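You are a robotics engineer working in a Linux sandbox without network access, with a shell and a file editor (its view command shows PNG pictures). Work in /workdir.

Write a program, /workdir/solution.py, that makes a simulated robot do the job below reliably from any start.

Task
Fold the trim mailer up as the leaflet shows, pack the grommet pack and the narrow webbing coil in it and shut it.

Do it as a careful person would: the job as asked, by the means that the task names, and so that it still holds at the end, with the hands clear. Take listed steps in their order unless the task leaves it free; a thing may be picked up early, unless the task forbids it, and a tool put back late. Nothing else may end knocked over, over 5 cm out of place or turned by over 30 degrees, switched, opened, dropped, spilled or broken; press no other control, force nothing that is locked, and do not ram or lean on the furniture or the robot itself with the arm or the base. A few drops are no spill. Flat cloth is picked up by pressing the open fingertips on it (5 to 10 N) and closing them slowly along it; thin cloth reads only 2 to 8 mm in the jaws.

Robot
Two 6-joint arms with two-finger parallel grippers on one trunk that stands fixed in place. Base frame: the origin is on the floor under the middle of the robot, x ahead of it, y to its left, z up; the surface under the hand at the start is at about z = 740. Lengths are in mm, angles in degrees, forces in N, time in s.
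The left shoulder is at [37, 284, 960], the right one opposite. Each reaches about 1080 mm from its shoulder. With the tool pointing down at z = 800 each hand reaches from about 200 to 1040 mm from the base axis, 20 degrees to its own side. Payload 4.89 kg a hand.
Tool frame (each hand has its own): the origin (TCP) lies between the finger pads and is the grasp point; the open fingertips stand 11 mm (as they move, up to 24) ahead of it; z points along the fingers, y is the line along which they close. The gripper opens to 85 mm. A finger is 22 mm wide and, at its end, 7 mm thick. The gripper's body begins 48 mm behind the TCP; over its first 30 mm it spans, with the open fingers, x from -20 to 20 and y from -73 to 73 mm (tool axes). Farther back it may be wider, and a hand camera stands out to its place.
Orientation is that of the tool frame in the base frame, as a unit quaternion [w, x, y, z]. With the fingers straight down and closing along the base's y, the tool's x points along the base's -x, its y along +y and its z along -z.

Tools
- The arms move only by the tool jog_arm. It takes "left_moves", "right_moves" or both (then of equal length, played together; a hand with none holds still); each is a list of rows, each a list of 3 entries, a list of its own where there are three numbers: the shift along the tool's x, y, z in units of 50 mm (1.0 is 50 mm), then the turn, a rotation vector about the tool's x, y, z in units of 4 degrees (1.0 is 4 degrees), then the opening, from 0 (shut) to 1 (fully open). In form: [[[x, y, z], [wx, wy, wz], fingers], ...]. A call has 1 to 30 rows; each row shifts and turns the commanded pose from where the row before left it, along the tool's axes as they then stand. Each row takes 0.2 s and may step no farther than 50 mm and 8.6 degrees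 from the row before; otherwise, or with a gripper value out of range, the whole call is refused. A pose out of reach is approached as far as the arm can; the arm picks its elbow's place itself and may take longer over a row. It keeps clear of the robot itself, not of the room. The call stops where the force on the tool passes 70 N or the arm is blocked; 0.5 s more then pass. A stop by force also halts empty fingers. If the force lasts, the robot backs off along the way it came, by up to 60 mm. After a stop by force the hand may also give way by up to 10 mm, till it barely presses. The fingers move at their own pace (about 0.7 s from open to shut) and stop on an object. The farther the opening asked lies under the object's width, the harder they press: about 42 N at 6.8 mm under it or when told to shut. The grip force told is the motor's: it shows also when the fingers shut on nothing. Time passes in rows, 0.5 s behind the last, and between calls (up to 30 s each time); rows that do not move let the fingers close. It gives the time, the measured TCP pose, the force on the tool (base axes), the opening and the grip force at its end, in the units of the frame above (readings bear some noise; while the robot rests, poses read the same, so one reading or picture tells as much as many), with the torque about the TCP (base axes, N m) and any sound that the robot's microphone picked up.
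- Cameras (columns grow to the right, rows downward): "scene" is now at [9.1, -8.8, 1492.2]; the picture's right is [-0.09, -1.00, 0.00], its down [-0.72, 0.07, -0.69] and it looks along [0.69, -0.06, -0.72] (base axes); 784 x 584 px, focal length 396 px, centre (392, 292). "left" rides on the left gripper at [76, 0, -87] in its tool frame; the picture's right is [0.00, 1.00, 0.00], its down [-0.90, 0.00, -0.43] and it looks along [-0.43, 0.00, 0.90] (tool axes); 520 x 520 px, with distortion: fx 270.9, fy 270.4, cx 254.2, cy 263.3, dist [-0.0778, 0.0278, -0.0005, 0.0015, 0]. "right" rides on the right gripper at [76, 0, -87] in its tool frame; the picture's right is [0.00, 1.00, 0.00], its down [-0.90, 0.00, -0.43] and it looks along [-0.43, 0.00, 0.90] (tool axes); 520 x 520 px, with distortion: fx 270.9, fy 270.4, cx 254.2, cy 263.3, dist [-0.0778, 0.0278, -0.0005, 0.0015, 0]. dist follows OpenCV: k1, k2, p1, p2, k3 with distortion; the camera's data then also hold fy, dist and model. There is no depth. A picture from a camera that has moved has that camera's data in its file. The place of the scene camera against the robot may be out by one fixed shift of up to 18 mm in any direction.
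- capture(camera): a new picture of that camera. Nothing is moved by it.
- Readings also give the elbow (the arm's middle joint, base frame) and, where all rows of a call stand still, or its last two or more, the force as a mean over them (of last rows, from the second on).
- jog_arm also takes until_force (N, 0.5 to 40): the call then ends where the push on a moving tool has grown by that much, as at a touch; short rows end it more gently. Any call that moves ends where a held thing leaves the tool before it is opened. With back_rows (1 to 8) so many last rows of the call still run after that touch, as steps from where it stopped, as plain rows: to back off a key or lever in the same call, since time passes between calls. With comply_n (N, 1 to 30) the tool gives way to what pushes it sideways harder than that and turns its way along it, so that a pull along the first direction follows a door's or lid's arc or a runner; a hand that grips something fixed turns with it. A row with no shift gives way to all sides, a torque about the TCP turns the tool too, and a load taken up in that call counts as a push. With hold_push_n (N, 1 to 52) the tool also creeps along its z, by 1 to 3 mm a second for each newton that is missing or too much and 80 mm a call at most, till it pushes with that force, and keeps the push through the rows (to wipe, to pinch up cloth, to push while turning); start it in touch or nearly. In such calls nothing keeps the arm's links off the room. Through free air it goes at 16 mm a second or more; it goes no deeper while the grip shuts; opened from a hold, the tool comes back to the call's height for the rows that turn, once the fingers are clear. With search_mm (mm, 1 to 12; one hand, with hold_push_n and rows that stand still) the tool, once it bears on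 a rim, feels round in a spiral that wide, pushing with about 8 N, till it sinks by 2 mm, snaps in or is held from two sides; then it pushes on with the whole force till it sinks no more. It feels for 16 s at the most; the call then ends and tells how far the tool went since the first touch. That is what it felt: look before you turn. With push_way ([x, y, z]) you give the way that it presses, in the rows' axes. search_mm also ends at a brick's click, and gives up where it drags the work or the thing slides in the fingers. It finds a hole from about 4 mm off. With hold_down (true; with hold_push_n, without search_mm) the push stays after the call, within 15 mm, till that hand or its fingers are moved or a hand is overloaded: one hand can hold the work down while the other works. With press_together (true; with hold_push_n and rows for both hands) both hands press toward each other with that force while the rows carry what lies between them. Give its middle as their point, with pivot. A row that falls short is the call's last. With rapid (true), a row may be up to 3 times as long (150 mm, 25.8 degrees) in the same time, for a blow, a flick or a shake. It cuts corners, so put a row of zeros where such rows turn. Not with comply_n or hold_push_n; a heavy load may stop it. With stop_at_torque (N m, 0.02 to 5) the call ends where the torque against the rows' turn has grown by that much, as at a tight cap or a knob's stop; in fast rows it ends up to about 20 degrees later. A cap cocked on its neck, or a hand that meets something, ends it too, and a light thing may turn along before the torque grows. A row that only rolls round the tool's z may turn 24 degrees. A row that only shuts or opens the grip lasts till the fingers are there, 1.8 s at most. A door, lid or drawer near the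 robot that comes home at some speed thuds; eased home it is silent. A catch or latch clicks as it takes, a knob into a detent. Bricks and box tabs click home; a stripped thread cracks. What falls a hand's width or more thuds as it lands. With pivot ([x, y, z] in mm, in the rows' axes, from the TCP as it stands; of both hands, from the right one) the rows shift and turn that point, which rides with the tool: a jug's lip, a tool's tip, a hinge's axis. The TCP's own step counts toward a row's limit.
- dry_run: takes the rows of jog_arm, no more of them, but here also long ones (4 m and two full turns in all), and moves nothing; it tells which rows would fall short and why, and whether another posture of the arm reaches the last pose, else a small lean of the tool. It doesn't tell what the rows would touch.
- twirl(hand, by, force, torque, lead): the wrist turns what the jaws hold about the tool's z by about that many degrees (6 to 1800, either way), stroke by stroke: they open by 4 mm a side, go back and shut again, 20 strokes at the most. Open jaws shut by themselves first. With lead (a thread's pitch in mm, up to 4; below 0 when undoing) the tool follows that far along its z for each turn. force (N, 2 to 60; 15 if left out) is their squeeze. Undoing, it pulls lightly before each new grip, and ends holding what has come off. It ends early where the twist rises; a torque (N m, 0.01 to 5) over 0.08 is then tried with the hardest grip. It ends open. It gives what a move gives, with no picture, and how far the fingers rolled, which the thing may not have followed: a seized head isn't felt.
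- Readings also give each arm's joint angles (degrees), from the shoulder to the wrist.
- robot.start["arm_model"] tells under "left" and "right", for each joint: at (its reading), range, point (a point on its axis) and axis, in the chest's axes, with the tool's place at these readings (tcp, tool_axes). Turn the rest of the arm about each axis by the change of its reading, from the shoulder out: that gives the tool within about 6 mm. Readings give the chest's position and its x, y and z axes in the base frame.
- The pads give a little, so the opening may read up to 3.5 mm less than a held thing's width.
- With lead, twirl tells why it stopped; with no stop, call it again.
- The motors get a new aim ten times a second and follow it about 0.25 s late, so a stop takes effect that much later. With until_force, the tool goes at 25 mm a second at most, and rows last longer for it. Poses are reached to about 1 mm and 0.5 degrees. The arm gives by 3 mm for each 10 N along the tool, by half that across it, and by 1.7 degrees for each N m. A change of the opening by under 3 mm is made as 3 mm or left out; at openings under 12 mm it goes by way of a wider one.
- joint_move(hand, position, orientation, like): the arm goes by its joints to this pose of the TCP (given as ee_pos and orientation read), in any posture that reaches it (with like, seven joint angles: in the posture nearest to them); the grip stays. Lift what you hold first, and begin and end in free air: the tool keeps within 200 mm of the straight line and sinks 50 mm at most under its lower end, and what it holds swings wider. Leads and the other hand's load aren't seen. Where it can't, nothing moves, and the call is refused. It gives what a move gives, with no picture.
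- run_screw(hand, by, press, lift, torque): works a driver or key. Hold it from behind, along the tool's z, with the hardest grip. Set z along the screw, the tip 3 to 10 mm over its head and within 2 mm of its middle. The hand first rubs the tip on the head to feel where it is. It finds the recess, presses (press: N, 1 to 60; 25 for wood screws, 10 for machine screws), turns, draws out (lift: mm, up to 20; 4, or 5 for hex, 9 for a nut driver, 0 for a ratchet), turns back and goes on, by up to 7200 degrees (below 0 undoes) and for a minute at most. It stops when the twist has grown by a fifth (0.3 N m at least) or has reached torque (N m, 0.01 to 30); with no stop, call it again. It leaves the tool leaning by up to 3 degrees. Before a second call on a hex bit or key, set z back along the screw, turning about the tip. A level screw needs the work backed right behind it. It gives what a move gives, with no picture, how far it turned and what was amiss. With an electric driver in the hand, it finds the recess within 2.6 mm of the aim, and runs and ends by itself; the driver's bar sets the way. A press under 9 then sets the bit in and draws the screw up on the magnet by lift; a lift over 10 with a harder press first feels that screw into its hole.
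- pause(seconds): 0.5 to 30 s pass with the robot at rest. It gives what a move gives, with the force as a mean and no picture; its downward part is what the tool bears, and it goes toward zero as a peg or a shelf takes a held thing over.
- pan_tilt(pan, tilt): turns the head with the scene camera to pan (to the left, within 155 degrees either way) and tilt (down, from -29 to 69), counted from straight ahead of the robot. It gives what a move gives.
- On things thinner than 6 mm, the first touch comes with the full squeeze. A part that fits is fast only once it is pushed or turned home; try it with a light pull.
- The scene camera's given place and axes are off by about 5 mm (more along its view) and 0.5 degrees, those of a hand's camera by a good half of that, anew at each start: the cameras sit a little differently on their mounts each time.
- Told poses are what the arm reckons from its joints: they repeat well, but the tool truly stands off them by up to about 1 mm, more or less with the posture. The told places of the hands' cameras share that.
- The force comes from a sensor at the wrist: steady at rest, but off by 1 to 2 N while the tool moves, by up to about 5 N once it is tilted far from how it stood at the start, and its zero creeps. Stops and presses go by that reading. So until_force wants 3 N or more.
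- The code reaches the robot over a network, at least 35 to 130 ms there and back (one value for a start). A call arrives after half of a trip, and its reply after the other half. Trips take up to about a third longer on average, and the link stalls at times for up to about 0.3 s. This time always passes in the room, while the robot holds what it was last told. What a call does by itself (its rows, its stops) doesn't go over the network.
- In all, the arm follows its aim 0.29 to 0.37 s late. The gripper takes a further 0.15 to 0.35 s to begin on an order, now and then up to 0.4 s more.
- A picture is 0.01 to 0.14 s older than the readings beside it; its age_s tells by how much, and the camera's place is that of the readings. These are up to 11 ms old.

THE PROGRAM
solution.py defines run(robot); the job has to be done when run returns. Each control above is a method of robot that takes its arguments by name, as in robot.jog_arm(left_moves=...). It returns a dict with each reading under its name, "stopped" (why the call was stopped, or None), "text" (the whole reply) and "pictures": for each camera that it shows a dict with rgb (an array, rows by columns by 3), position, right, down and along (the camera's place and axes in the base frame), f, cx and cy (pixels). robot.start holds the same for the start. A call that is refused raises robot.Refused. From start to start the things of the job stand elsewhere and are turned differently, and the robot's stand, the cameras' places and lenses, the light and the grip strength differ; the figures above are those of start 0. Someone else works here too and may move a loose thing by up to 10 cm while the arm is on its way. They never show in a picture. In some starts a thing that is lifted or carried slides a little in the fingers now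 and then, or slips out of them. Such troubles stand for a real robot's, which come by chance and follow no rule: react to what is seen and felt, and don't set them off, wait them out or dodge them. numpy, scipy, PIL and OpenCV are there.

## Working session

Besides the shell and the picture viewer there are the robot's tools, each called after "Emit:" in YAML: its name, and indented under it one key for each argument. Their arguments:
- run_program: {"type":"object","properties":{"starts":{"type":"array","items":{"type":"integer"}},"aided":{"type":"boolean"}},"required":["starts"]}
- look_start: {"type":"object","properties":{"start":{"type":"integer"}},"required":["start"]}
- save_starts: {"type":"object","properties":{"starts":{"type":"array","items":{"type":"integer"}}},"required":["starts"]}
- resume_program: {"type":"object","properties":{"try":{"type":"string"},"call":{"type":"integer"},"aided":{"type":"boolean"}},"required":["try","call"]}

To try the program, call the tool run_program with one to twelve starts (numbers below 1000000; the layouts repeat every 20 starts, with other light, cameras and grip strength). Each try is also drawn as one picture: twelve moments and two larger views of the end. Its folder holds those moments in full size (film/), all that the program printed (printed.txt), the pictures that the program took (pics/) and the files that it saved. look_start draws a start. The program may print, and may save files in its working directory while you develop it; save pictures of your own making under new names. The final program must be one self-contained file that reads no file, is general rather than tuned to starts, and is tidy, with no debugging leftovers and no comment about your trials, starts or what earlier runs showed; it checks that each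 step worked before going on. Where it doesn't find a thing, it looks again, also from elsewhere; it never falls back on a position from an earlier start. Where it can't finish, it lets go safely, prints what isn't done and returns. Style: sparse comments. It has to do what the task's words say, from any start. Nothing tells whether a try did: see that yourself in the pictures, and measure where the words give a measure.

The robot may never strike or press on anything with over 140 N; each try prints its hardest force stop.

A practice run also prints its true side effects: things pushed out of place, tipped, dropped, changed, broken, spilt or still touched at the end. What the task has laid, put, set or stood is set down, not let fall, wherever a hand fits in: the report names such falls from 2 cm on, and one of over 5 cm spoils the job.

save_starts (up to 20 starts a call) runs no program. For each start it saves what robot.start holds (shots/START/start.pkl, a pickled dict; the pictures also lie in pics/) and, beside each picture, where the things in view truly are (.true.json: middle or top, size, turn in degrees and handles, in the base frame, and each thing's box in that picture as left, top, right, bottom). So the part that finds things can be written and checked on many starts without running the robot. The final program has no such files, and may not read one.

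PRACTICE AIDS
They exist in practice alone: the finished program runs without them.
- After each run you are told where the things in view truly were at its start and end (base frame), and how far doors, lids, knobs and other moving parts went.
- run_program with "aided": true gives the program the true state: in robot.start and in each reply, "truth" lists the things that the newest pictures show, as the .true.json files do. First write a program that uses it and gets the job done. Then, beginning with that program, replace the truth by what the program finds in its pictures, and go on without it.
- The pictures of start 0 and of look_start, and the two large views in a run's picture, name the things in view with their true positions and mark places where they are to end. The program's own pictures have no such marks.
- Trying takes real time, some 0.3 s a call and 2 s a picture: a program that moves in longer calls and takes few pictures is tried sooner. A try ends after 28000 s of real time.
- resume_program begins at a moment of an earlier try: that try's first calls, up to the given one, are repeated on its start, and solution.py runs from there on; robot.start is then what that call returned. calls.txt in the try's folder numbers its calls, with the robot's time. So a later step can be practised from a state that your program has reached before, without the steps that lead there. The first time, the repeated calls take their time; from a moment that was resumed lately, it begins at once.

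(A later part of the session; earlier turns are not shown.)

Emit:
run_program:
  starts: [200,201,202,203,204,205,206,207]
  aided: true

```text
start 200: the program ran to its end; ended at 261 s after 169 calls; force stops 2, the hardest at 84 N; side effects: none; picture: runs/049_start200/film.png
truly, at the start (base frame, mm): trim mailer middle [695.0, -43.0, 741.0], turned -82.0 degrees; grommet pack middle [831.0, -257.0, 748.0], turned -155.0 degrees; trim mailer inside top [699.0, -43.0, 743.0], turned -82.0 degrees; narrow webbing coil middle [815.0, 198.0, 748.0], turned -17.0 degrees; trim mailer right inner wall middle [722.0, -228.0, 741.0], turned to 0.0 degrees (shut 90.0, open 0.0); trim mailer right wall top middle [718.0, -197.0, 741.0], turned to 0.0 degrees (shut 90.0, open 0.0); trim mailer left front ear middle [596.0, 58.0, 741.0], turned to -0.0 degrees (shut 90.0, open 0.0); trim mailer right front ear middle [628.0, -169.0, 741.0], turned to -0.0 degrees (shut 90.0, open 0.0); trim mailer right outer wall middle [713.0, -164.0, 741.0], turned to -0.0 degrees (shut 90.0, open 0.0); trim mailer left inner wall middle [669.0, 141.0, 741.0], turned to 0.0 degrees (shut 90.0, open 0.0); trim mailer left wall top middle [673.0, 110.0, 741.0], turned to 0.0 degrees (shut 90.0, open 0.0); trim mailer left outer wall middle [678.0, 78.0, 741.0], turned to -0.0 degrees (shut 90.0, open 0.0); trim mailer right back ear middle [795.0, -145.0, 741.0], turned to 0.0 degrees (shut 90.0, open 0.0); trim mailer front wall middle [611.0, -55.0, 741.0], turned to 0.0 degrees (shut 90.0, open 0.0); trim mailer left back ear middle [762.0, 82.0, 741.0], turned to 0.0 degrees (shut 90.0, open 0.0); trim mailer right lid wing middle [879.0, -121.0, 741.0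], turned to 0.0 degrees (shut 90.0, open 0.0)
truly, at the end (base frame, mm): trim mailer middle [630.0, 1.0, 741.0], turned -89.0 degrees; grommet pack middle [743.0, -370.0, 748.0], turned -89.0 degrees; trim mailer inside top [634.0, 1.0, 743.0], turned -89.0 degrees; narrow webbing coil middle [815.0, 198.0, 748.0], turned -17.0 degrees; trim mailer left inner wall middle [628.0, 187.0, 742.0], turned to 0.0 degrees (shut 90.0, open 0.0); trim mailer left wall top middle [628.0, 155.0, 742.0], turned to 0.0 degrees (shut 90.0, open 0.0); trim mailer left outer wall middle [629.0, 123.0, 742.0], turned to 0.0 degrees (shut 90.0, open 0.0); trim mailer left front ear middle [545.0, 114.0, 742.0], turned to 0.0 degrees (shut 90.0, open 0.0); trim mailer left back ear middle [712.0, 116.0, 746.0], turned to 1.2 degrees (shut 90.0, open 0.0); trim mailer left lid wing middle [777.0, 105.0, 794.0], turned to 0.0 degrees (shut 90.0, open 0.0); trim mailer front wall middle [545.0, 0.0, 742.0], turned to 0.6 degrees (shut 90.0, open 0.0); trim mailer back wall middle [715.0, 1.0, 746.0], turned to 8.7 degrees (shut 90.0, open 0.0); trim mailer lid middle [778.0, 2.0, 793.0], turned to 43.1 degrees (shut 90.0, open 0.0); trim mailer right inner wall middle [632.0, -186.0, 742.0], turned to -0.0 degrees (shut 90.0, open 0.0); trim mailer tuck flap middle [828.0, 3.0, 856.0], turned to -1.2 degrees (shut 90.0, open 0.0); trim mailer right wall top middle [632.0, -154.0, 742.0], turned to 0.2 degrees (shut 90.0, open 0.0)
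truly, parts that move: trim mailer right inner wall turns from 90 (shut) to 0 (open) degrees: 0 at the start, 0 to 0 on the way, -0 at the end; trim mailer right wall top turns from 90 (shut) to 0 (open) degrees: 0 at the start, 0 to 0.2 on the way, 0.2 at the end; trim mailer left front ear turns from 90 (shut) to 0 (open) degrees: -0 at the start, -0 to -0 on the way, 0 at the end; trim mailer right front ear turns from 90 (shut) to 0 (open) degrees: -0 at the start, -0 to 0.2 on the way, 0.2 at the end; trim mailer right outer wall turns from 90 (shut) to 0 (open) degrees: -0 at the start, -0 to 0.4 on the way, 0.4 at the end; trim mailer left inner wall turns from 90 (shut) to 0 (open) degrees: 0 at the start, 0 to 0 on the way, 0 at the end; trim mailer left wall top turns from 90 (shut) to 0 (open) degrees: 0 at the start, 0 to 0 on the way, 0 at the end; trim mailer left outer wall turns from 90 (shut) to 0 (open) degrees: -0 at the start, -0 to -0 on the way, 0 at the end
Trying to raise the back wall: stopped in row 14 (right hand): the force on the tool passed its limit at 70 N (the readings are from after the stop); the commanded pose is now the measured one.
Trying to raise the back wall: stopped in row 14 (right hand): the force on the tool passed its limit at 84 N (the readings are from after the stop); the commanded pose is now the measured one.
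Stopped: four tries to raise the back wall were in vain. Not done: raise the back wall, raise the front wall, fold the right back ear, fold the right front ear, draw the mailer to the edge, fold the left back ear, fold the left front ear, square the walls, roll the left wall, roll the right wall, set the box back, pack the grommet pack, pack the webbing coil, fold the left wing, fold the right wing, shut the lid.

start 201: the program ran to its end; ended at 490 s after 311 calls; force stops 0; side effects: none; picture: runs/049_start201/film.png
truly, at the start (base frame, mm): trim mailer middle [669.0, -23.0, 741.0], turned -100.0 degrees; grommet pack middle [828.0, -299.0, 748.0], turned 153.0 degrees; trim mailer inside top [673.0, -24.0, 743.0], turned -100.0 degrees; narrow webbing coil middle [876.0, 176.0, 748.0], turned 48.0 degrees; trim mailer right inner wall middle [635.0, -206.0, 741.0], turned to 0.0 degrees (shut 90.0, open 0.0); trim mailer right wall top middle [641.0, -175.0, 741.0], turned to 0.0 degrees (shut 90.0, open 0.0); trim mailer right outer wall middle [647.0, -143.0, 741.0], turned to -0.0 degrees (shut 90.0, open 0.0); trim mailer left inner wall middle [703.0, 161.0, 741.0], turned to 0.0 degrees (shut 90.0, open 0.0); trim mailer right back ear middle [731.0, -151.0, 741.0], turned to 0.0 degrees (shut 90.0, open 0.0); trim mailer right front ear middle [566.0, -120.0, 741.0], turned to -0.0 degrees (shut 90.0, open 0.0); trim mailer left wall top middle [697.0, 129.0, 741.0], turned to 0.0 degrees (shut 90.0, open 0.0); trim mailer right lid wing middle [818.0, -155.0, 741.0], turned to 0.0 degrees (shut 90.0, open 0.0); trim mailer left outer wall middle [691.0, 98.0, 741.0], turned to -0.0 degrees (shut 90.0, open 0.0);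 trim mailer left front ear middle [607.0, 105.0, 741.0], turned to -0.0 degrees (shut 90.0, open 0.0); trim mailer left back ear middle [773.0, 75.0, 741.0], turned to 0.0 degrees (shut 90.0, open 0.0); trim mailer back wall middle [753.0, -39.0, 741.0], turned to -0.0 degrees (shut 90.0, open 0.0)
truly, at the end (base frame, mm): trim mailer middle [593.0, 0.0, 741.0], turned -91.0 degrees; grommet pack middle [828.0, -299.0, 748.0], turned 153.0 degrees; trim mailer inside top [597.0, 0.0, 743.0], turned -91.0 degrees; narrow webbing coil middle [876.0, 176.0, 748.0], turned 48.0 degrees; trim mailer left wall top middle [595.0, 129.0, 791.0], turned to 41.8 degrees (shut 90.0, open 0.0); trim mailer right inner wall middle [589.0, -186.0, 742.0], turned to -0.0 degrees (shut 90.0, open 0.0); trim mailer left inner wall middle [595.0, 101.0, 801.0], turned to 71.4 degrees (shut 90.0, open 0.0); trim mailer left lid wing middle [665.0, 102.0, 855.0], turned to 0.0 degrees (shut 90.0, open 0.0); trim mailer right lid wing middle [660.0, -104.0, 855.0], turned to 1.0 degrees (shut 90.0, open 0.0); trim mailer right wall top middle [590.0, -154.0, 742.0], turned to -0.0 degrees (shut 90.0, open 0.0); trim mailer left outer wall middle [595.0, 112.0, 765.0], turned to 52.1 degrees (shut 90.0, open 0.0); trim mailer right front ear middle [556.0, -89.0, 772.0], turned to 89.9 degrees (shut 90.0, open 0.0); trim mailer left front ear middle [559.0, 90.0, 772.0], turned to 92.4 degrees (shut 90.0, open 0.0); trim mailer right outer wall middle [590.0, -122.0, 742.0], turned to 0.1 degrees (shut 90.0, open 0.0); trim mailer right back ear middle [626.0, -91.0, 772.0], turned to 87.3 degrees (shut 90.0, open 0.0); trim mailer left back ear middle [630.0, 89.0, 772.0], turned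 to 90.5 degrees (shut 90.0, open 0.0)
truly, parts that move: trim mailer right inner wall turns from 90 (shut) to 0 (open) degrees: 0 at the start, 0 to 0 on the way, -0 at the end; trim mailer right wall top turns from 90 (shut) to 0 (open) degrees: 0 at the start, 0 to 0 on the way, -0 at the end; trim mailer right outer wall turns from 90 (shut) to 0 (open) degrees: -0 at the start, -0 to 0.2 on the way, 0.1 at the end; trim mailer left inner wall turns from 90 (shut) to 0 (open) degrees: 0 at the start, 0 to 119.7 on the way, 71.4 at the end; trim mailer right back ear turns from 90 (shut) to 0 (open) degrees: 0 at the start, -13.1 to 153.8 on the way, 87.3 at the end; trim mailer right front ear turns from 90 (shut) to 0 (open) degrees: -0 at the start, -9.3 to 157.9 on the way, 89.9 at the end; trim mailer left wall top turns from 90 (shut) to 0 (open) degrees: 0 at the start, 0 to 87.2 on the way, 41.8 at the end; trim mailer right lid wing turns from 90 (shut) to 0 (open) degrees: 0 at the start, 0 to 8.3 on the way, 1 at the end
Stopped: four tries to roll the left wall were in vain. Not done: roll the left wall, roll the right wall, set the box back, pack the grommet pack, pack the webbing coil, fold the left wing, fold the right wing, shut the lid.

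start 202: the program ran to its end; ended at 167 s after 120 calls; force stops 0; side effects: none; picture: runs/049_start202/film.png
truly, at the start (base frame, mm): trim mailer middle [691.0, -113.0, 741.0], turned -114.0 degrees; grommet pack middle [938.0, -340.0, 748.0], turned 178.0 degrees; trim mailer inside top [695.0, -115.0, 743.0], turned -114.0 degrees; narrow webbing coil middle [795.0, 179.0, 748.0], turned 158.0 degrees; trim mailer left front ear middle [662.0, 26.0, 741.0], turned to -0.0 degrees (shut 90.0, open 0.0); trim mailer right inner wall middle [614.0, -283.0, 741.0], turned to 0.0 degrees (shut 90.0, open 0.0); trim mailer right wall top middle [627.0, -254.0, 741.0], turned to 0.0 degrees (shut 90.0, open 0.0); trim mailer right front ear middle [567.0, -183.0, 741.0], turned to -0.0 degrees (shut 90.0, open 0.0); trim mailer right outer wall middle [641.0, -225.0, 741.0], turned to -0.0 degrees (shut 90.0, open 0.0); trim mailer front wall middle [614.0, -78.0, 741.0], turned to 0.0 degrees (shut 90.0, open 0.0); trim mailer left wall top middle [755.0, 28.0, 741.0], turned to 0.0 degrees (shut 90.0, open 0.0); trim mailer left outer wall middle [742.0, -1.0, 741.0], turned to -0.0 degrees (shut 90.0, open 0.0); trim mailer left inner wall middle [768.0, 57.0, 741.0], turned to 0.0 degrees (shut 90.0, open 0.0); trim mailer right back ear middle [721.0, -252.0, 741.0], turned to 0.0 degrees (shut 90.0, open 0.0); trim mailer back wall middle [769.0, -148.0, 741.0], turned to -0.0 degrees (shut 90.0, open 0.0); trim mailer right lid wing middle [804.0, -277.0, 741.0], turned to 0.0 degrees (shut 90.0, open 0.0)
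truly, at the end (base frame, mm): trim mailer middle [691.0, -113.0, 741.0], turned -114.0 degrees; grommet pack middle [938.0, -340.0, 748.0], turned 178.0 degrees; trim mailer inside top [695.0, -115.0, 743.0], turned -114.0 degrees; narrow webbing coil middle [795.0, 179.0, 748.0], turned 158.0 degrees; trim mailer right inner wall middle [614.0, -283.0, 741.0], turned to 0.0 degrees (shut 90.0, open 0.0); trim mailer right wall top middle [627.0, -254.0, 741.0], turned to 0.0 degrees (shut 90.0, open 0.0); trim mailer right front ear middle [567.0, -183.0, 741.0], turned to -0.0 degrees (shut 90.0, open 0.0); trim mailer right outer wall middle [641.0, -225.0, 741.0], turned to -0.0 degrees (shut 90.0, open 0.0); trim mailer right back ear middle [721.0, -252.0, 741.0], turned to 0.0 degrees (shut 90.0, open 0.0)
truly, parts that move: trim mailer left front ear turns from 90 (shut) to 0 (open) degrees: -0 at the start, -0 to -0 on the way, -0 at the end; trim mailer right inner wall turns from 90 (shut) to 0 (open) degrees: 0 at the start, 0 to 0 on the way, 0 at the end; trim mailer right wall top turns from 90 (shut) to 0 (open) degrees: 0 at the start, 0 to 0 on the way, 0 at the end; trim mailer right front ear turns from 90 (shut) to 0 (open) degrees: -0 at the start, -0 to -0 on the way, -0 at the end; trim mailer right outer wall turns from 90 (shut) to 0 (open) degrees: -0 at the start, -0 to -0 on the way, -0 at the end; trim mailer front wall turns from 90 (shut) to 0 (open) degrees: 0 at the start, 0 to 0 on the way, 0 at the end; trim mailer left wall top turns from 90 (shut) to 0 (open) degrees: 0 at the start, 0 to 0 on the way, 0 at the end; trim mailer left outer wall turns from 90 (shut) to 0 (open) degrees: -0 at the start, -0 to -0 on the way,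 -0 at the end
Trying to line the blank up: the blank was not seen clearly from above.
Trying to line the blank up: the blank was not seen clearly from above.
Trying to line the blank up: the blank was not seen clearly from above.
Trying to line the blank up: the blank was not seen clearly from above.
Stopped: four tries to line the blank up were in vain. Not done: line the blank up, raise the back wall, raise the front wall, fold the right back ear, fold the right front ear, draw the mailer to the edge, fold the left back ear, fold the left front ear, square the walls, roll the left wall, roll the right wall, set the box back, pack the grommet pack, pack the webbing coil, fold the left wing, fold the right wing, shut the lid.

start 203: the program ran to its end; ended at 476 s after 282 calls; force stops 1, the hardest at 70 N; side effects: none; picture: runs/049_start203/film.png
truly, at the start (base frame, mm): trim mailer middle [705.0, -85.0, 741.0], turned -101.0 degrees; grommet pack middle [851.0, -490.0, 748.0], turned -106.0 degrees; trim mailer inside top [709.0, -85.0, 743.0], turned -101.0 degrees; narrow webbing coil middle [878.0, 192.0, 748.0], turned -110.0 degrees; trim mailer left front ear middle [643.0, 44.0, 741.0], turned to -0.0 degrees (shut 90.0, open 0.0); trim mailer left inner wall middle [739.0, 99.0, 741.0], turned to 0.0 degrees (shut 90.0, open 0.0); trim mailer left wall top middle [733.0, 68.0, 741.0], turned to 0.0 degrees (shut 90.0, open 0.0); trim mailer right inner wall middle [670.0, -268.0, 741.0], turned to 0.0 degrees (shut 90.0, open 0.0); trim mailer left outer wall middle [727.0, 36.0, 741.0], turned to -0.0 degrees (shut 90.0, open 0.0); trim mailer right wall top middle [676.0, -237.0, 741.0], turned to 0.0 degrees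 (shut 90.0, open 0.0); trim mailer right outer wall middle [682.0, -205.0, 741.0], turned to -0.0 degrees (shut 90.0, open 0.0); trim mailer front wall middle [621.0, -69.0, 741.0], turned to 0.0 degrees (shut 90.0, open 0.0); trim mailer right front ear middle [601.0, -182.0, 741.0], turned to -0.0 degrees (shut 90.0, open 0.0); trim mailer left back ear middle [809.0, 13.0, 741.0], turned to 0.0 degrees (shut 90.0, open 0.0); trim mailer right back ear middle [766.0, -213.0, 741.0], turned to 0.0 degrees (shut 90.0, open 0.0); trim mailer right lid wing middle [853.0, -218.0, 741.0], turned to 0.0 degrees (shut 90.0, open 0.0)
truly, at the end (base frame, mm): trim mailer middle [596.0, -1.0, 741.0], turned -90.0 degrees; grommet pack middle [851.0, -490.0, 748.0], turned -106.0 degrees; trim mailer inside top [600.0, -1.0, 743.0], turned -90.0 degrees; narrow webbing coil middle [878.0, 192.0, 748.0], turned -110.0 degrees; trim mailer left wall top middle [596.0, 127.0, 791.0], turned to 44.5 degrees (shut 90.0, open 0.0); trim mailer right inner wall middle [597.0, -188.0, 742.0], turned to -0.0 degrees (shut 90.0, open 0.0); trim mailer right lid wing middle [667.0, -104.0, 855.0], turned to 1.0 degrees (shut 90.0, open 0.0); trim mailer left inner wall middle [596.0, 99.0, 800.0], turned to 70.6 degrees (shut 90.0, open 0.0); trim mailer left lid wing middle [667.0, 102.0, 854.0], turned to 0.0 degrees (shut 90.0, open 0.0); trim mailer right wall top middle [597.0, -156.0, 742.0], turned to -0.1 degrees (shut 90.0, open 0.0); trim mailer left outer wall middle [596.0, 110.0, 765.0], turned to 52.2 degrees (shut 90.0, open 0.0); trim mailer right front ear middle [561.0, -91.0, 772.0], turned to 90.6 degrees (shut 90.0, open 0.0); trim mailer left front ear middle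 [561.0, 88.0, 772.0], turned to 90.5 degrees (shut 90.0, open 0.0); trim mailer right outer wall middle [596.0, -124.0, 742.0], turned to 0.5 degrees (shut 90.0, open 0.0); trim mailer right back ear middle [632.0, -92.0, 772.0], turned to 88.6 degrees (shut 90.0, open 0.0); trim mailer left back ear middle [631.0, 88.0, 772.0], turned to 91.2 degrees (shut 90.0, open 0.0)
truly, parts that move: trim mailer left front ear turns from 90 (shut) to 0 (open) degrees: -0 at the start, -11.2 to 160.5 on the way, 90.5 at the end; trim mailer left inner wall turns from 90 (shut) to 0 (open) degrees: 0 at the start, 0 to 119.2 on the way, 70.6 at the end; trim mailer left wall top turns from 90 (shut) to 0 (open) degrees: 0 at the start, 0 to 91.3 on the way, 44.5 at the end; trim mailer right inner wall turns from 90 (shut) to 0 (open) degrees: 0 at the start, 0 to 0.1 on the way, -0 at the end; trim mailer left outer wall turns from 90 (shut) to 0 (open) degrees: -0 at the start, -0 to 90.8 on the way, 52.2 at the end; trim mailer right wall top turns from 90 (shut) to 0 (open) degrees: 0 at the start, -0.1 to 0.1 on the way, -0.1 at the end; trim mailer right outer wall turns from 90 (shut) to 0 (open) degrees: -0 at the start, -0 to 0.8 on the way, 0.5 at the end; trim mailer front wall turns from 90 (shut) to 0 (open) degrees: 0 at the start, 0 to 140.2 on the way, 83.3 at the end
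Trying to roll the left wall: stopped in row 1 (right hand): the force on the tool passed its limit at 70 N (the readings are from after the stop); the commanded pose is now the measured one.
Stopped: four tries to roll the left wall were in vain. Not done: roll the left wall, roll the right wall, set the box back, pack the grommet pack, pack the webbing coil, fold the left wing, fold the right wing, shut the lid.

start 204: the program ran to its end; ended at 606 s after 388 calls; force stops 0; side effects: none; picture: runs/049_start204/film.png
truly, at the start (base frame, mm): trim mailer middle [796.0, 55.0, 741.0], turned 159.0 degrees; grommet pack middle [925.0, -329.0, 748.0], turned 6.0 degrees; trim mailer inside top [795.0, 51.0, 743.0], turned 159.0 degrees; narrow webbing coil middle [871.0, 224.0, 748.0], turned -90.0 degrees; trim mailer tuck flap middle [709.0, -179.0, 741.0], turned to -0.0 degrees (shut 90.0, open 0.0); trim mailer right lid wing middle [640.0, -69.0, 741.0], turned to 0.0 degrees (shut 90.0, open 0.0); trim mailer lid middle [737.0, -104.0, 741.0], turned to -0.0 degrees (shut 90.0, open 0.0); trim mailer right front ear middle [719.0, 174.0, 741.0], turned to -0.0 degrees (shut 90.0, open 0.0); trim mailer right inner wall middle [622.0, 120.0, 741.0], turned to 0.0 degrees (shut 90.0, open 0.0); trim mailer right wall top middle [651.0, 109.0, 741.0], turned to 0.0 degrees (shut 90.0, open 0.0); trim mailer right outer wall middle [682.0, 98.0, 741.0], turned to -0.0 degrees (shut 90.0, open 0.0); trim mailer left lid wing middle [833.0, -141.0, 741.0], turned to 0.0 degrees (shut 90.0, open 0.0); trim mailer right back ear middle [659.0, 16.0, 741.0], turned to 0.0 degrees (shut 90.0, open 0.0); trim mailer back wall middle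 [766.0, -26.0, 741.0], turned to -0.0 degrees (shut 90.0, open 0.0); trim mailer front wall middle [826.0, 134.0, 741.0], turned to 0.0 degrees (shut 90.0, open 0.0); trim mailer left back ear middle [874.0, -65.0, 741.0], turned to 0.0 degrees (shut 90.0, open 0.0)
truly, at the end (base frame, mm): trim mailer middle [597.0, 1.0, 741.0], turned -89.0 degrees; grommet pack middle [925.0, -329.0, 748.0], turned 6.0 degrees; trim mailer inside top [601.0, 2.0, 743.0], turned -89.0 degrees; narrow webbing coil middle [741.0, 373.0, 748.0], turned -75.0 degrees; trim mailer left wall top middle [594.0, 130.0, 791.0], turned to 43.1 degrees (shut 90.0, open 0.0); trim mailer right inner wall middle [601.0, -185.0, 742.0], turned to -0.0 degrees (shut 90.0, open 0.0); trim mailer left inner wall middle [595.0, 102.0, 801.0], turned to 71.1 degrees (shut 90.0, open 0.0); trim mailer right lid wing middle [669.0, -100.0, 855.0], turned to 1.0 degrees (shut 90.0, open 0.0); trim mailer left lid wing middle [665.0, 106.0, 855.0], turned to 0.1 degrees (shut 90.0, open 0.0); trim mailer right wall top middle [600.0, -153.0, 742.0], turned to -0.0 degrees (shut 90.0, open 0.0); trim mailer left outer wall middle [595.0, 113.0, 765.0], turned to 52.0 degrees (shut 90.0, open 0.0); trim mailer right front ear middle [563.0, -89.0, 772.0], turned to 90.6 degrees (shut 90.0, open 0.0); trim mailer left front ear middle [560.0, 90.0, 772.0], turned to 90.3 degrees (shut 90.0, open 0.0); trim mailer right outer wall middle [599.0, -121.0, 742.0], turned to 0.0 degrees (shut 90.0, open 0.0); trim mailer right back ear middle [634.0, -89.0, 772.0], turned to 88.1 degrees (shut 90.0, open 0.0); trim mailer left back ear middle [630.0, 92.0, 772.0], turned to 90.0 degrees (shut 90.0, open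 0.0)
truly, parts that move: trim mailer tuck flap turns from 90 (shut) to 0 (open) degrees: -0 at the start, -0 to -0 on the way, 0 at the end; trim mailer right lid wing turns from 90 (shut) to 0 (open) degrees: 0 at the start, 0 to 6.9 on the way, 1 at the end; trim mailer lid turns from 90 (shut) to 0 (open) degrees: -0 at the start, -1.2 to 14.7 on the way, 0.2 at the end; trim mailer right front ear turns from 90 (shut) to 0 (open) degrees: -0 at the start, -8.2 to 158.8 on the way, 90.6 at the end; trim mailer right inner wall turns from 90 (shut) to 0 (open) degrees: 0 at the start, 0 to 0 on the way, -0 at the end; trim mailer right wall top turns from 90 (shut) to 0 (open) degrees: 0 at the start, 0 to 0 on the way, -0 at the end; trim mailer right outer wall turns from 90 (shut) to 0 (open) degrees: -0 at the start, -0.2 to 0.1 on the way, 0 at the end; trim mailer left lid wing turns from 90 (shut) to 0 (open) degrees: 0 at the start, 0 to 0.2 on the way, 0.1 at the end
Stopped: four tries to roll the left wall were in vain. Not done: roll the left wall, roll the right wall, set the box back, pack the grommet pack, pack the webbing coil, fold the left wing, fold the right wing, shut the lid.

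start 205: the program ran to its end; ended at 98 s after 73 calls; force stops 1, the hardest at 80 N; side effects: none; picture: runs/049_start205/film.png
truly, at the start (base frame, mm): trim mailer middle [690.0, 30.0, 741.0], turned -90.0 degrees; grommet pack middle [751.0, -246.0, 748.0], turned 20.0 degrees; trim mailer inside top [694.0, 30.0, 743.0], turned -90.0 degrees; narrow webbing coil middle [818.0, 324.0, 748.0], turned -70.0 degrees; trim mailer left front ear middle [606.0, 145.0, 741.0], turned to -0.0 degrees (shut 90.0, open 0.0); trim mailer left inner wall middle [691.0, 216.0, 741.0], turned to 0.0 degrees (shut 90.0, open 0.0); trim mailer left wall top middle [691.0, 185.0, 741.0], turned to 0.0 degrees (shut 90.0, open 0.0); trim mailer left outer wall middle [691.0, 152.0, 741.0], turned to -0.0 degrees (shut 90.0, open 0.0); trim mailer right inner wall middle [689.0, -157.0, 741.0], turned to 0.0 degrees (shut 90.0, open 0.0); trim mailer right wall top middle [690.0, -125.0, 741.0], turned to 0.0 degrees (shut 90.0, open 0.0); trim mailer right front ear middle [606.0, -85.0, 741.0], turned to -0.0 degrees (shut 90.0, open 0.0); trim mailer front wall middle [605.0, 30.0, 741.0], turned to 0.0 degrees (shut 90.0, open 0.0); trim mailer right outer wall middle [690.0, -93.0, 741.0], turned to -0.0 degrees (shut 90.0, open 0.0); trim mailer left back ear middle [775.0, 144.0, 741.0], turned to 0.0 degrees (shut 90.0, open 0.0); trim mailer right back ear middle [774.0, -85.0, 741.0], turned to 0.0 degrees (shut 90.0, open 0.0); trim mailer back wall middle [776.0, 29.0, 741.0], turned to -0.0 degrees (shut 90.0, open 0.0)
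truly, at the end (base frame, mm): trim mailer middle [628.0, 11.0, 741.0], turned -88.0 degrees; grommet pack middle [746.0, -370.0, 748.0], turned 90.0 degrees; trim mailer inside top [632.0, 11.0, 743.0], turned -88.0 degrees; narrow webbing coil middle [818.0, 324.0, 748.0], turned -70.0 degrees; trim mailer left inner wall middle [622.0, 197.0, 742.0], turned to -0.0 degrees (shut 90.0, open 0.0); trim mailer right inner wall middle [634.0, -176.0, 742.0], turned to -0.0 degrees (shut 90.0, open 0.0); trim mailer left wall top middle [623.0, 166.0, 742.0], turned to 0.0 degrees (shut 90.0, open 0.0); trim mailer right wall top middle [633.0, -144.0, 742.0], turned to -0.0 degrees (shut 90.0, open 0.0); trim mailer left outer wall middle [624.0, 133.0, 742.0], turned to 0.1 degrees (shut 90.0, open 0.0); trim mailer left front ear middle [540.0, 123.0, 742.0], turned to 0.1 degrees (shut 90.0, open 0.0); trim mailer right outer wall middle [632.0, -111.0, 742.0], turned to 0.2 degrees (shut 90.0, open 0.0); trim mailer right front ear middle [548.0, -107.0, 742.0], turned to 0.4 degrees (shut 90.0, open 0.0); trim mailer left back ear middle [708.0, 129.0, 746.0], turned to 0.4 degrees (shut 90.0, open 0.0); trim mailer left lid wing middle [770.0, 119.0, 797.0], turned to 0.0 degrees (shut 90.0, open 0.0); trim mailer right back ear middle [716.0, -101.0, 746.0], turned to -0.1 degrees (shut 90.0, open 0.0); trim mailer right lid wing middle [767.0, -84.0, 804.0], turned to 35.7 degrees (shut 90.0, open 0.0)
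truly, parts that move: trim mailer left front ear turns from 90 (shut) to 0 (open) degrees: -0 at the start, -0 to 0.1 on the way, 0.1 at the end; trim mailer left inner wall turns from 90 (shut) to 0 (open) degrees: 0 at the start, 0 to 0 on the way, -0 at the end; trim mailer left wall top turns from 90 (shut) to 0 (open) degrees: 0 at the start, 0 to 0.1 on the way, 0 at the end; trim mailer left outer wall turns from 90 (shut) to 0 (open) degrees: -0 at the start, -0 to 0.1 on the way, 0.1 at the end; trim mailer right inner wall turns from 90 (shut) to 0 (open) degrees: 0 at the start, 0 to 0 on the way, -0 at the end; trim mailer right wall top turns from 90 (shut) to 0 (open) degrees: 0 at the start, 0 to 0 on the way, -0 at the end; trim mailer right front ear turns from 90 (shut) to 0 (open) degrees: -0 at the start, -0 to 0.4 on the way, 0.4 at the end; trim mailer front wall turns from 90 (shut) to 0 (open) degrees: 0 at the start, 0 to 0.6 on the way, 0.6 at the end
Trying to raise the back wall: stopped in row 14 (right hand): the force on the tool passed its limit at 80 N (the readings are from after the stop); the commanded pose is now the measured one.
Stopped: the mailer was not seen in a shape that it could have. Not done: raise the back wall, raise the front wall, fold the right back ear, fold the right front ear, draw the mailer to the edge, fold the left back ear, fold the left front ear, square the walls, roll the left wall, roll the right wall, set the box back, pack the grommet pack, pack the webbing coil, fold the left wing, fold the right wing, shut the lid.

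start 206: the program ran to its end; ended at 507 s after 304 calls; force stops 0; side effects: none; picture: runs/049_start206/film.png
truly, at the start (base frame, mm): trim mailer middle [683.0, 57.0, 741.0], turned -96.0 degrees; grommet pack middle [725.0, -352.0, 748.0], turned -121.0 degrees; trim mailer inside top [687.0, 57.0, 743.0], turned -96.0 degrees; narrow webbing coil middle [827.0, 286.0, 748.0], turned 138.0 degrees; trim mailer right front ear middle [588.0, -49.0, 741.0], turned to -0.0 degrees (shut 90.0, open 0.0); trim mailer right inner wall middle [665.0, -129.0, 741.0], turned to 0.0 degrees (shut 90.0, open 0.0); trim mailer right wall top middle [668.0, -97.0, 741.0], turned to 0.0 degrees (shut 90.0, open 0.0); trim mailer left front ear middle [611.0, 180.0, 741.0], turned to -0.0 degrees (shut 90.0, open 0.0); trim mailer left wall top middle [699.0, 211.0, 741.0], turned to 0.0 degrees (shut 90.0, open 0.0); trim mailer left inner wall middle [702.0, 243.0, 741.0], turned to 0.0 degrees (shut 90.0, open 0.0); trim mailer left outer wall middle [695.0, 179.0, 741.0], turned to -0.0 degrees (shut 90.0, open 0.0); trim mailer right outer wall middle [671.0, -65.0, 741.0], turned to -0.0 degrees (shut 90.0, open 0.0); trim mailer left back ear middle [778.0, 163.0, 741.0], turned to 0.0 degrees (shut 90.0, open 0.0); trim mailer front wall middle [598.0, 65.0, 741.0], turned to 0.0 degrees (shut 90.0, open 0.0); trim mailer right back ear middle [756.0, -66.0, 741.0], turned to 0.0 degrees (shut 90.0, open 0.0); trim mailer back wall middle [768.0, 48.0, 741.0], turned to -0.0 degrees (shut 90.0, open 0.0)
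truly, at the end (base frame, mm): trim mailer middle [654.0, 5.0, 741.0], turned -89.0 degrees; trim mailer right wall top middle [656.0, -85.0, 799.0], turned to 92.4 degrees (shut 90.0, open 0.0); trim mailer left wall top middle [651.0, 96.0, 799.0], turned to 92.0 degrees (shut 90.0, open 0.0); trim mailer right outer wall middle [656.0, -88.0, 771.0], turned to 89.5 degrees (shut 90.0, open 0.0); trim mailer left outer wall middle [651.0, 99.0, 771.0], turned to 89.5 degrees (shut 90.0, open 0.0); trim mailer right lid wing middle [655.0, -77.0, 778.0], turned to 88.8 degrees (shut 90.0, open 0.0); trim mailer left lid wing middle [651.0, 88.0, 778.0], turned to 88.8 degrees (shut 90.0, open 0.0); trim mailer right inner wall middle [656.0, -81.0, 771.0], turned to 86.9 degrees (shut 90.0, open 0.0); trim mailer left inner wall middle [652.0, 92.0, 771.0], turned to 87.3 degrees (shut 90.0, open 0.0); trim mailer lid middle [654.0, 5.0, 800.0], turned to 88.7 degrees (shut 90.0, open 0.0); trim mailer tuck flap middle [600.0, 4.0, 774.0], turned to 90.9 degrees (shut 90.0, open 0.0); trim mailer front wall middle [597.0, 4.0, 770.0], turned to 89.2 degrees (shut 90.0, open 0.0); trim mailer back wall middle [710.0, 7.0, 771.0], turned to 91.2 degrees (shut 90.0, open 0.0)
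truly, parts that move: trim mailer right front ear turns from 90 (shut) to 0 (open) degrees: -0 at the start, -8.5 to 158.2 on the way, 89.5 at the end; trim mailer right inner wall turns from 90 (shut) to 0 (open) degrees: 0 at the start, 0 to 109 on the way, 86.9 at the end; trim mailer right wall top turns from 90 (shut) to 0 (open) degrees: 0 at the start, -0.1 to 98.6 on the way, 92.4 at the end; trim mailer left front ear turns from 90 (shut) to 0 (open) degrees: -0 at the start, -8.5 to 159.9 on the way, 89.5 at the end; trim mailer left wall top turns from 90 (shut) to 0 (open) degrees: 0 at the start, 0 to 93.7 on the way, 92 at the end; trim mailer left inner wall turns from 90 (shut) to 0 (open) degrees: 0 at the start, 0 to 111.2 on the way, 87.3 at the end; trim mailer left outer wall turns from 90 (shut) to 0 (open) degrees: -0 at the start, -0 to 90.6 on the way, 89.5 at the end; trim mailer right outer wall turns from 90 (shut) to 0 (open) degrees: -0 at the start, -0 to 90.5 on the way, 89.5 at the end

start 207: the program ran to its end; ended at 159 s after 104 calls; force stops 1, the hardest at 82 N; side effects: none; picture: runs/049_start207/film.png
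truly, at the start (base frame, mm): trim mailer middle [709.0, 98.0, 741.0], turned -57.0 degrees; grommet pack middle [955.0, -186.0, 748.0], turned -112.0 degrees; trim mailer inside top [712.0, 100.0, 743.0], turned -57.0 degrees; narrow webbing coil middle [813.0, 382.0, 748.0], turned 9.0 degrees; trim mailer left inner wall middle [607.0, 254.0, 741.0], turned to 0.0 degrees (shut 90.0, open 0.0); trim mailer left wall top middle [624.0, 227.0, 741.0], turned to 0.0 degrees (shut 90.0, open 0.0); trim mailer left outer wall middle [642.0, 200.0, 741.0], turned to -0.0 degrees (shut 90.0, open 0.0); trim mailer left front ear middle [576.0, 148.0, 741.0], turned to -0.0 degrees (shut 90.0, open 0.0); trim mailer left back ear middle [717.0, 240.0, 741.0], turned to 0.0 degrees (shut 90.0, open 0.0); trim mailer left lid wing middle [795.0, 277.0, 741.0], turned to 0.0 degrees (shut 90.0, open 0.0); trim mailer front wall middle [637.0, 51.0, 741.0], turned to 0.0 degrees (shut 90.0, open 0.0); trim mailer back wall middle [781.0, 144.0, 741.0], turned to -0.0 degrees (shut 90.0, open 0.0)
truly, at the end (base frame, mm): trim mailer middle [623.0, 10.0, 742.0], turned -92.0 degrees; grommet pack middle [955.0, -186.0, 748.0], turned -112.0 degrees; trim mailer inside top [627.0, 9.0, 743.0], turned -92.0 degrees; narrow webbing coil middle [813.0, 382.0, 748.0], turned 9.0 degrees; trim mailer left inner wall middle [630.0, 196.0, 742.0], turned to -0.0 degrees (shut 90.0, open 0.0); trim mailer left wall top middle [629.0, 164.0, 742.0], turned to 0.0 degrees (shut 90.0, open 0.0); trim mailer right inner wall middle [616.0, -177.0, 742.0], turned to -0.0 degrees (shut 90.0, open 0.0); trim mailer right wall top middle [617.0, -145.0, 742.0], turned to -0.0 degrees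 (shut 90.0, open 0.0); trim mailer left outer wall middle [628.0, 132.0, 742.0], turned to 0.1 degrees (shut 90.0, open 0.0); trim mailer left front ear middle [543.0, 128.0, 742.0], turned to 0.4 degrees (shut 90.0, open 0.0); trim mailer right outer wall middle [618.0, -113.0, 742.0], turned to 0.0 degrees (shut 90.0, open 0.0); trim mailer right front ear middle [534.0, -102.0, 742.0], turned to 0.4 degrees (shut 90.0, open 0.0); trim mailer left back ear middle [711.0, 121.0, 744.0], turned to 0.4 degrees (shut 90.0, open 0.0); trim mailer right back ear middle [702.0, -108.0, 744.0], turned to 1.0 degrees (shut 90.0, open 0.0); trim mailer left lid wing middle [789.0, 106.0, 774.0], turned to 0.0 degrees (shut 90.0, open 0.0); trim mailer right lid wing middle [781.0, -100.0, 775.0], turned to 4.3 degrees (shut 90.0, open 0.0)
truly, parts that move: trim mailer left inner wall turns from 90 (shut) to 0 (open) degrees: 0 at the start, 0 to 0 on the way, -0 at the end; trim mailer left wall top turns from 90 (shut) to 0 (open) degrees: 0 at the start, 0 to 0 on the way, 0 at the end; trim mailer left outer wall turns from 90 (shut) to 0 (open) degrees: -0 at the start, -0 to 0.4 on the way, 0.1 at the end; trim mailer left front ear turns from 90 (shut) to 0 (open) degrees: -0 at the start, -0 to 0.4 on the way, 0.4 at the end; trim mailer left back ear turns from 90 (shut) to 0 (open) degrees: 0 at the start, 0 to 0.4 on the way, 0.4 at the end; trim mailer left lid wing turns from 90 (shut) to 0 (open) degrees: 0 at the start, 0 to 0 on the way, 0 at the end; trim mailer front wall turns from 90 (shut) to 0 (open) degrees: 0 at the start, -0.1 to 0.5 on the way, 0.5 at the end; trim mailer back wall turns from 90 (shut) to 0 (open) degrees: -0 at the start, -0 to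 32.7 on the way, 4.3 at the end
Trying to raise the back wall: stopped in row 14 (right hand): the force on the tool passed its limit at 82 N (the readings are from after the stop); the commanded pose is now the measured one.
Trying to raise the back wall: the edge of a flap was not felt.
Trying to raise the back wall: the edge of a flap was not felt.
Trying to raise the back wall: the edge of a flap was not felt.
Stopped: four tries to raise the back wall were in vain. Not done: raise the back wall, raise the front wall, fold the right back ear, fold the right front ear, draw the mailer to the edge, fold the left back ear, fold the left front ear, square the walls, roll the left wall, roll the right wall, set the box back, pack the grommet pack, pack the webbing coil, fold the left wing, fold the right wing, shut the lid.
```

```bash
cd /workdir; ls; ls runs | tail -20; wc -l src/*; cat dev/pr.sh dev/build.sh dev/full.py dev/tail.py
```

```text
__pycache__
all.png
dev
pics
runs
shots
solution.py
src
start0
z.png
z2.png
036_start33
036_start38
041_start29
042_start29
043_start29
044_start29
045_start29
046_start15
047_start29
048_start108
048_start117
048_start119
049_start200
049_start201
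049_start202
049_start203
049_start204
049_start205
049_start206
049_start207
  173 src/a_geom.py
  293 src/b_sight.py
  139 src/c_rig.py
  232 src/d_job.py
  282 src/e_fold.py
  128 src/f_pack.py
   95 src/g_shut.py
   65 src/h_run.py
 1407 total
#!/bin/bash
# pr.sh RUN [grep pattern]
sed -E 's/ ?[LR][BF]e=(88|89|90|91|92)//g; s/ ?[LR][iot]=(8[6-9]|9[0-4])//g; s/\| ([0-9]+),(-?[0-9]+) y/| \1,\2 y/; s/stopped in row [0-9]+ \(.*/STOP/; s/ [LR]\(-?[01],-?[01],-?[01]\)//g' /workdir/runs/$1*/log.txt | grep -E "${2:-.}" | cut -c1-190
#!/bin/bash
# usage: build.sh [dev tail]
cd /workdir
cat src/[a-z]_*.py > solution.py
[ -n "$1" ] && cat dev/tail.py "$1" >> solution.py
python3 -m py_compile solution.py

_run = run
def run(robot):
    _run(robot)


import time, builtins
def print(*a, **k):
    with open('log.txt', 'a') as f: builtins.print(*a, **k, file=f)
    if str(a[0]).startswith(('Trying', 'Stopped', 'FAIL')) or ECHO: builtins.print(*a, **k)
ECHO = False
np.set_printoptions(suppress=True, precision=1, linewidth=170)
SHORT = {'left': 'L', 'right': 'R', 'front': 'F', 'back': 'B', 'outer': 'o', 'inner': 'i', 'wall': '', 'top': 't', 'ear': 'e', 'lid': 'lid', 'wing': 'wg', 'flap': ''}
def T(rig): return {t['name']: t for t in rig.reading.get('truth') or []}
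def tr(rig, tag='', side=None, F=None):
    D = T(rig)
    s = ' '.join(''.join(SHORT.get(w, w) for w in n.split()[2:]) + '=%d' % round(t['now']) for n, t in sorted(D.items()) if 'now' in t and abs(t['now']) > 1.4)
    m = D.get('trim mailer')
    m = '%s y%d%s' % (','.join('%d' % a for a in m['centre'][:2]), m['yaw'], ' t%d' % m['tilt'] if m['tilt'] else '') if m else ''
    s += ''.join(' %s%d,%d,%d' % (n[0], *D[n]['centre']) for n in ('grommet pack', 'narrow webbing coil') if n in D and tag.startswith(('surv', 'over', 'DONE', 'carr', 'set', 'down')))
    ax = F.axes if F else np.eye(3)
    f = ' '.join('%s(%s)' % ('LR'[k > 0], ','.join('%.0f' % a for a in rig.force(k) @ ax)) for k in SIDES)
    snd = [l for l in rig.reading['text'].split('\n') if 'sound' in l.lower() or 'click' in l.lower()]
    print('%5.1f %s | %s | %s | %s' % (rig.reading['time_s'], tag, s, m, f), (F.local(rig.pose(side).tip()) if F else rig.pose(side).tcp) if side else '', snd or '', rig.reading['stopped'] and rig.reading['stopped'][:50] or '')
def true_frame(rig, z=740.):
    m = T(rig)['trim mailer']
    return Frame([*m['centre'][:2], z], m['yaw'])
Job.note = lambda self, tag='', side=None, *more: tr(self.rig, tag + ''.join(' %s' % (m,) for m in more), side, self.box)
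def state(job):
    print('STATE job.box = Frame(%s, %.2f); job.bench = Frame(%s, %.2f); job.level = %s' % (np.round(job.box.origin, 1).tolist(), job.box.yaw, np.round(job.bench.origin, 1).tolist(), job.bench.yaw, {k: round(float(v), 1) for k, v in job.level.items()}), '; job.rig.mounts.update({%s})' % ', '.join('%r: vec(*%s)' % (k, np.round(v, 2).tolist()) for k, v in job.rig.mounts.items() if v.any()))
def guarded(f):
    def run(robot):
        global ECHO; ECHO = True
        job = Job(robot)
        try: f(job, job.rig)
        except Failure as e: print('FAILURE', e); job.note('fail')
    return run
def s10(job):
    job.box = Frame([638.9, 0.4, 739.9], -90.30); job.bench = Frame([555.1, 0.0, 739.9], -89.52); job.level = {-1: 740.1, 1: 739.9} ; job.rig.mounts.update({'left': vec(*[0.49, 0.46, 4.65, -0.14, 0.16, 0.29]), 'right': vec(*[1.42, -1.44, 2.16, -0.2, -0.14, -0.12])})
def need(rig, name, lo):
    t = T(rig).get('trim mailer ' + name)
    if t and t['now'] < lo: raise Failure('%s only %.0f' % (name, t['now']))
BOXED = {'back':89,'front':89,**{(w+' ear',s):90 for w in('front','back') for s in SIDES},**{(n,s):90 for n in('outer','top','inner') for s in SIDES}}
import pickle
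COUNT = [0]
def dump(self, views, frame, angles):
    COUNT[0] += 1
    D = T(self.rig)
    pickle.dump(dict(t=self.rig.reading['time_s'], views=[(v.name, v.mount.copy(), v.rgb.astype(np.uint8), v.place, v.axes, v.focal, v.centre, v.dist) for v in views], frame=(frame.origin, frame.yaw), prior=(self.box.origin, self.box.yaw), angles=dict(angles), expect=dict(self.angles), truth=D), open('loc%03d.pkl' % self.rig.reading['time_s'], 'wb'))
Job.dump = dump
def items(rig):
    D = T(rig)
    return ' '.join('%s%s y%d t%d' % (n[:4], [int(a) for a in D[n]['centre']], D[n]['yaw'], D[n]['tilt']) for n in ('grommet pack', 'narrow webbing coil') if n in D)
def s29(job):
    job.box = Frame([592.8, 2.5, 739.4], -88.7); job.bench = Frame([554.3, 0.0, 739.4], -89.59); job.level = {-1: 739.7, 1: 739.4}
    job.rig.mounts.update({'scene': vec(*[2.06, -8.19, 7.93, 0.0, 0.0, 0.0]), 'left': vec(*[-1.29, -0.52, 7.6, -0.0, 0.41, -0.34]), 'right': vec(*[0.68, -1.57, 1.97, -0.23, 0.13, -0.37])})
def fine(job, tag, side):
    D = T(job.rig); w = SIDES[side]
    g = lambda n: D.get('trim mailer ' + n, {}).get('now', -1)
    print('%5.1f %-10s o%.1f t%.1f i%.1f sum%.1f B%.1f F%.1f e%.0f/%.0f w%.1f' % (job.rig.reading['time_s'], tag, g(w + ' outer wall'), g(w + ' wall top'), g(w + ' inner wall'), g(w + ' outer wall') + g(w + ' wall top') + g(w + ' inner wall'), g('back wall'), g('front wall'), g(w + ' back ear'), g(w + ' front ear'), job.rig.width(side)),
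          job.rig.force(side) @ job.box.axes, job.box.local(job.rig.pose(side).tip()), 'clicks', job.rig.clicks, (job.rig.reading['stopped'] or '')[:30])
Job.state = state
def resume(job, name):
    steps = job.plan()
    k = [s.name for s in steps].index(name)
    for s in steps[:k]: job.angles.update(s.goal)
    return steps[k:]
def go(job, steps):
    for s in steps:
        job.perform(s); job.note('DONE ' + s.name)
```

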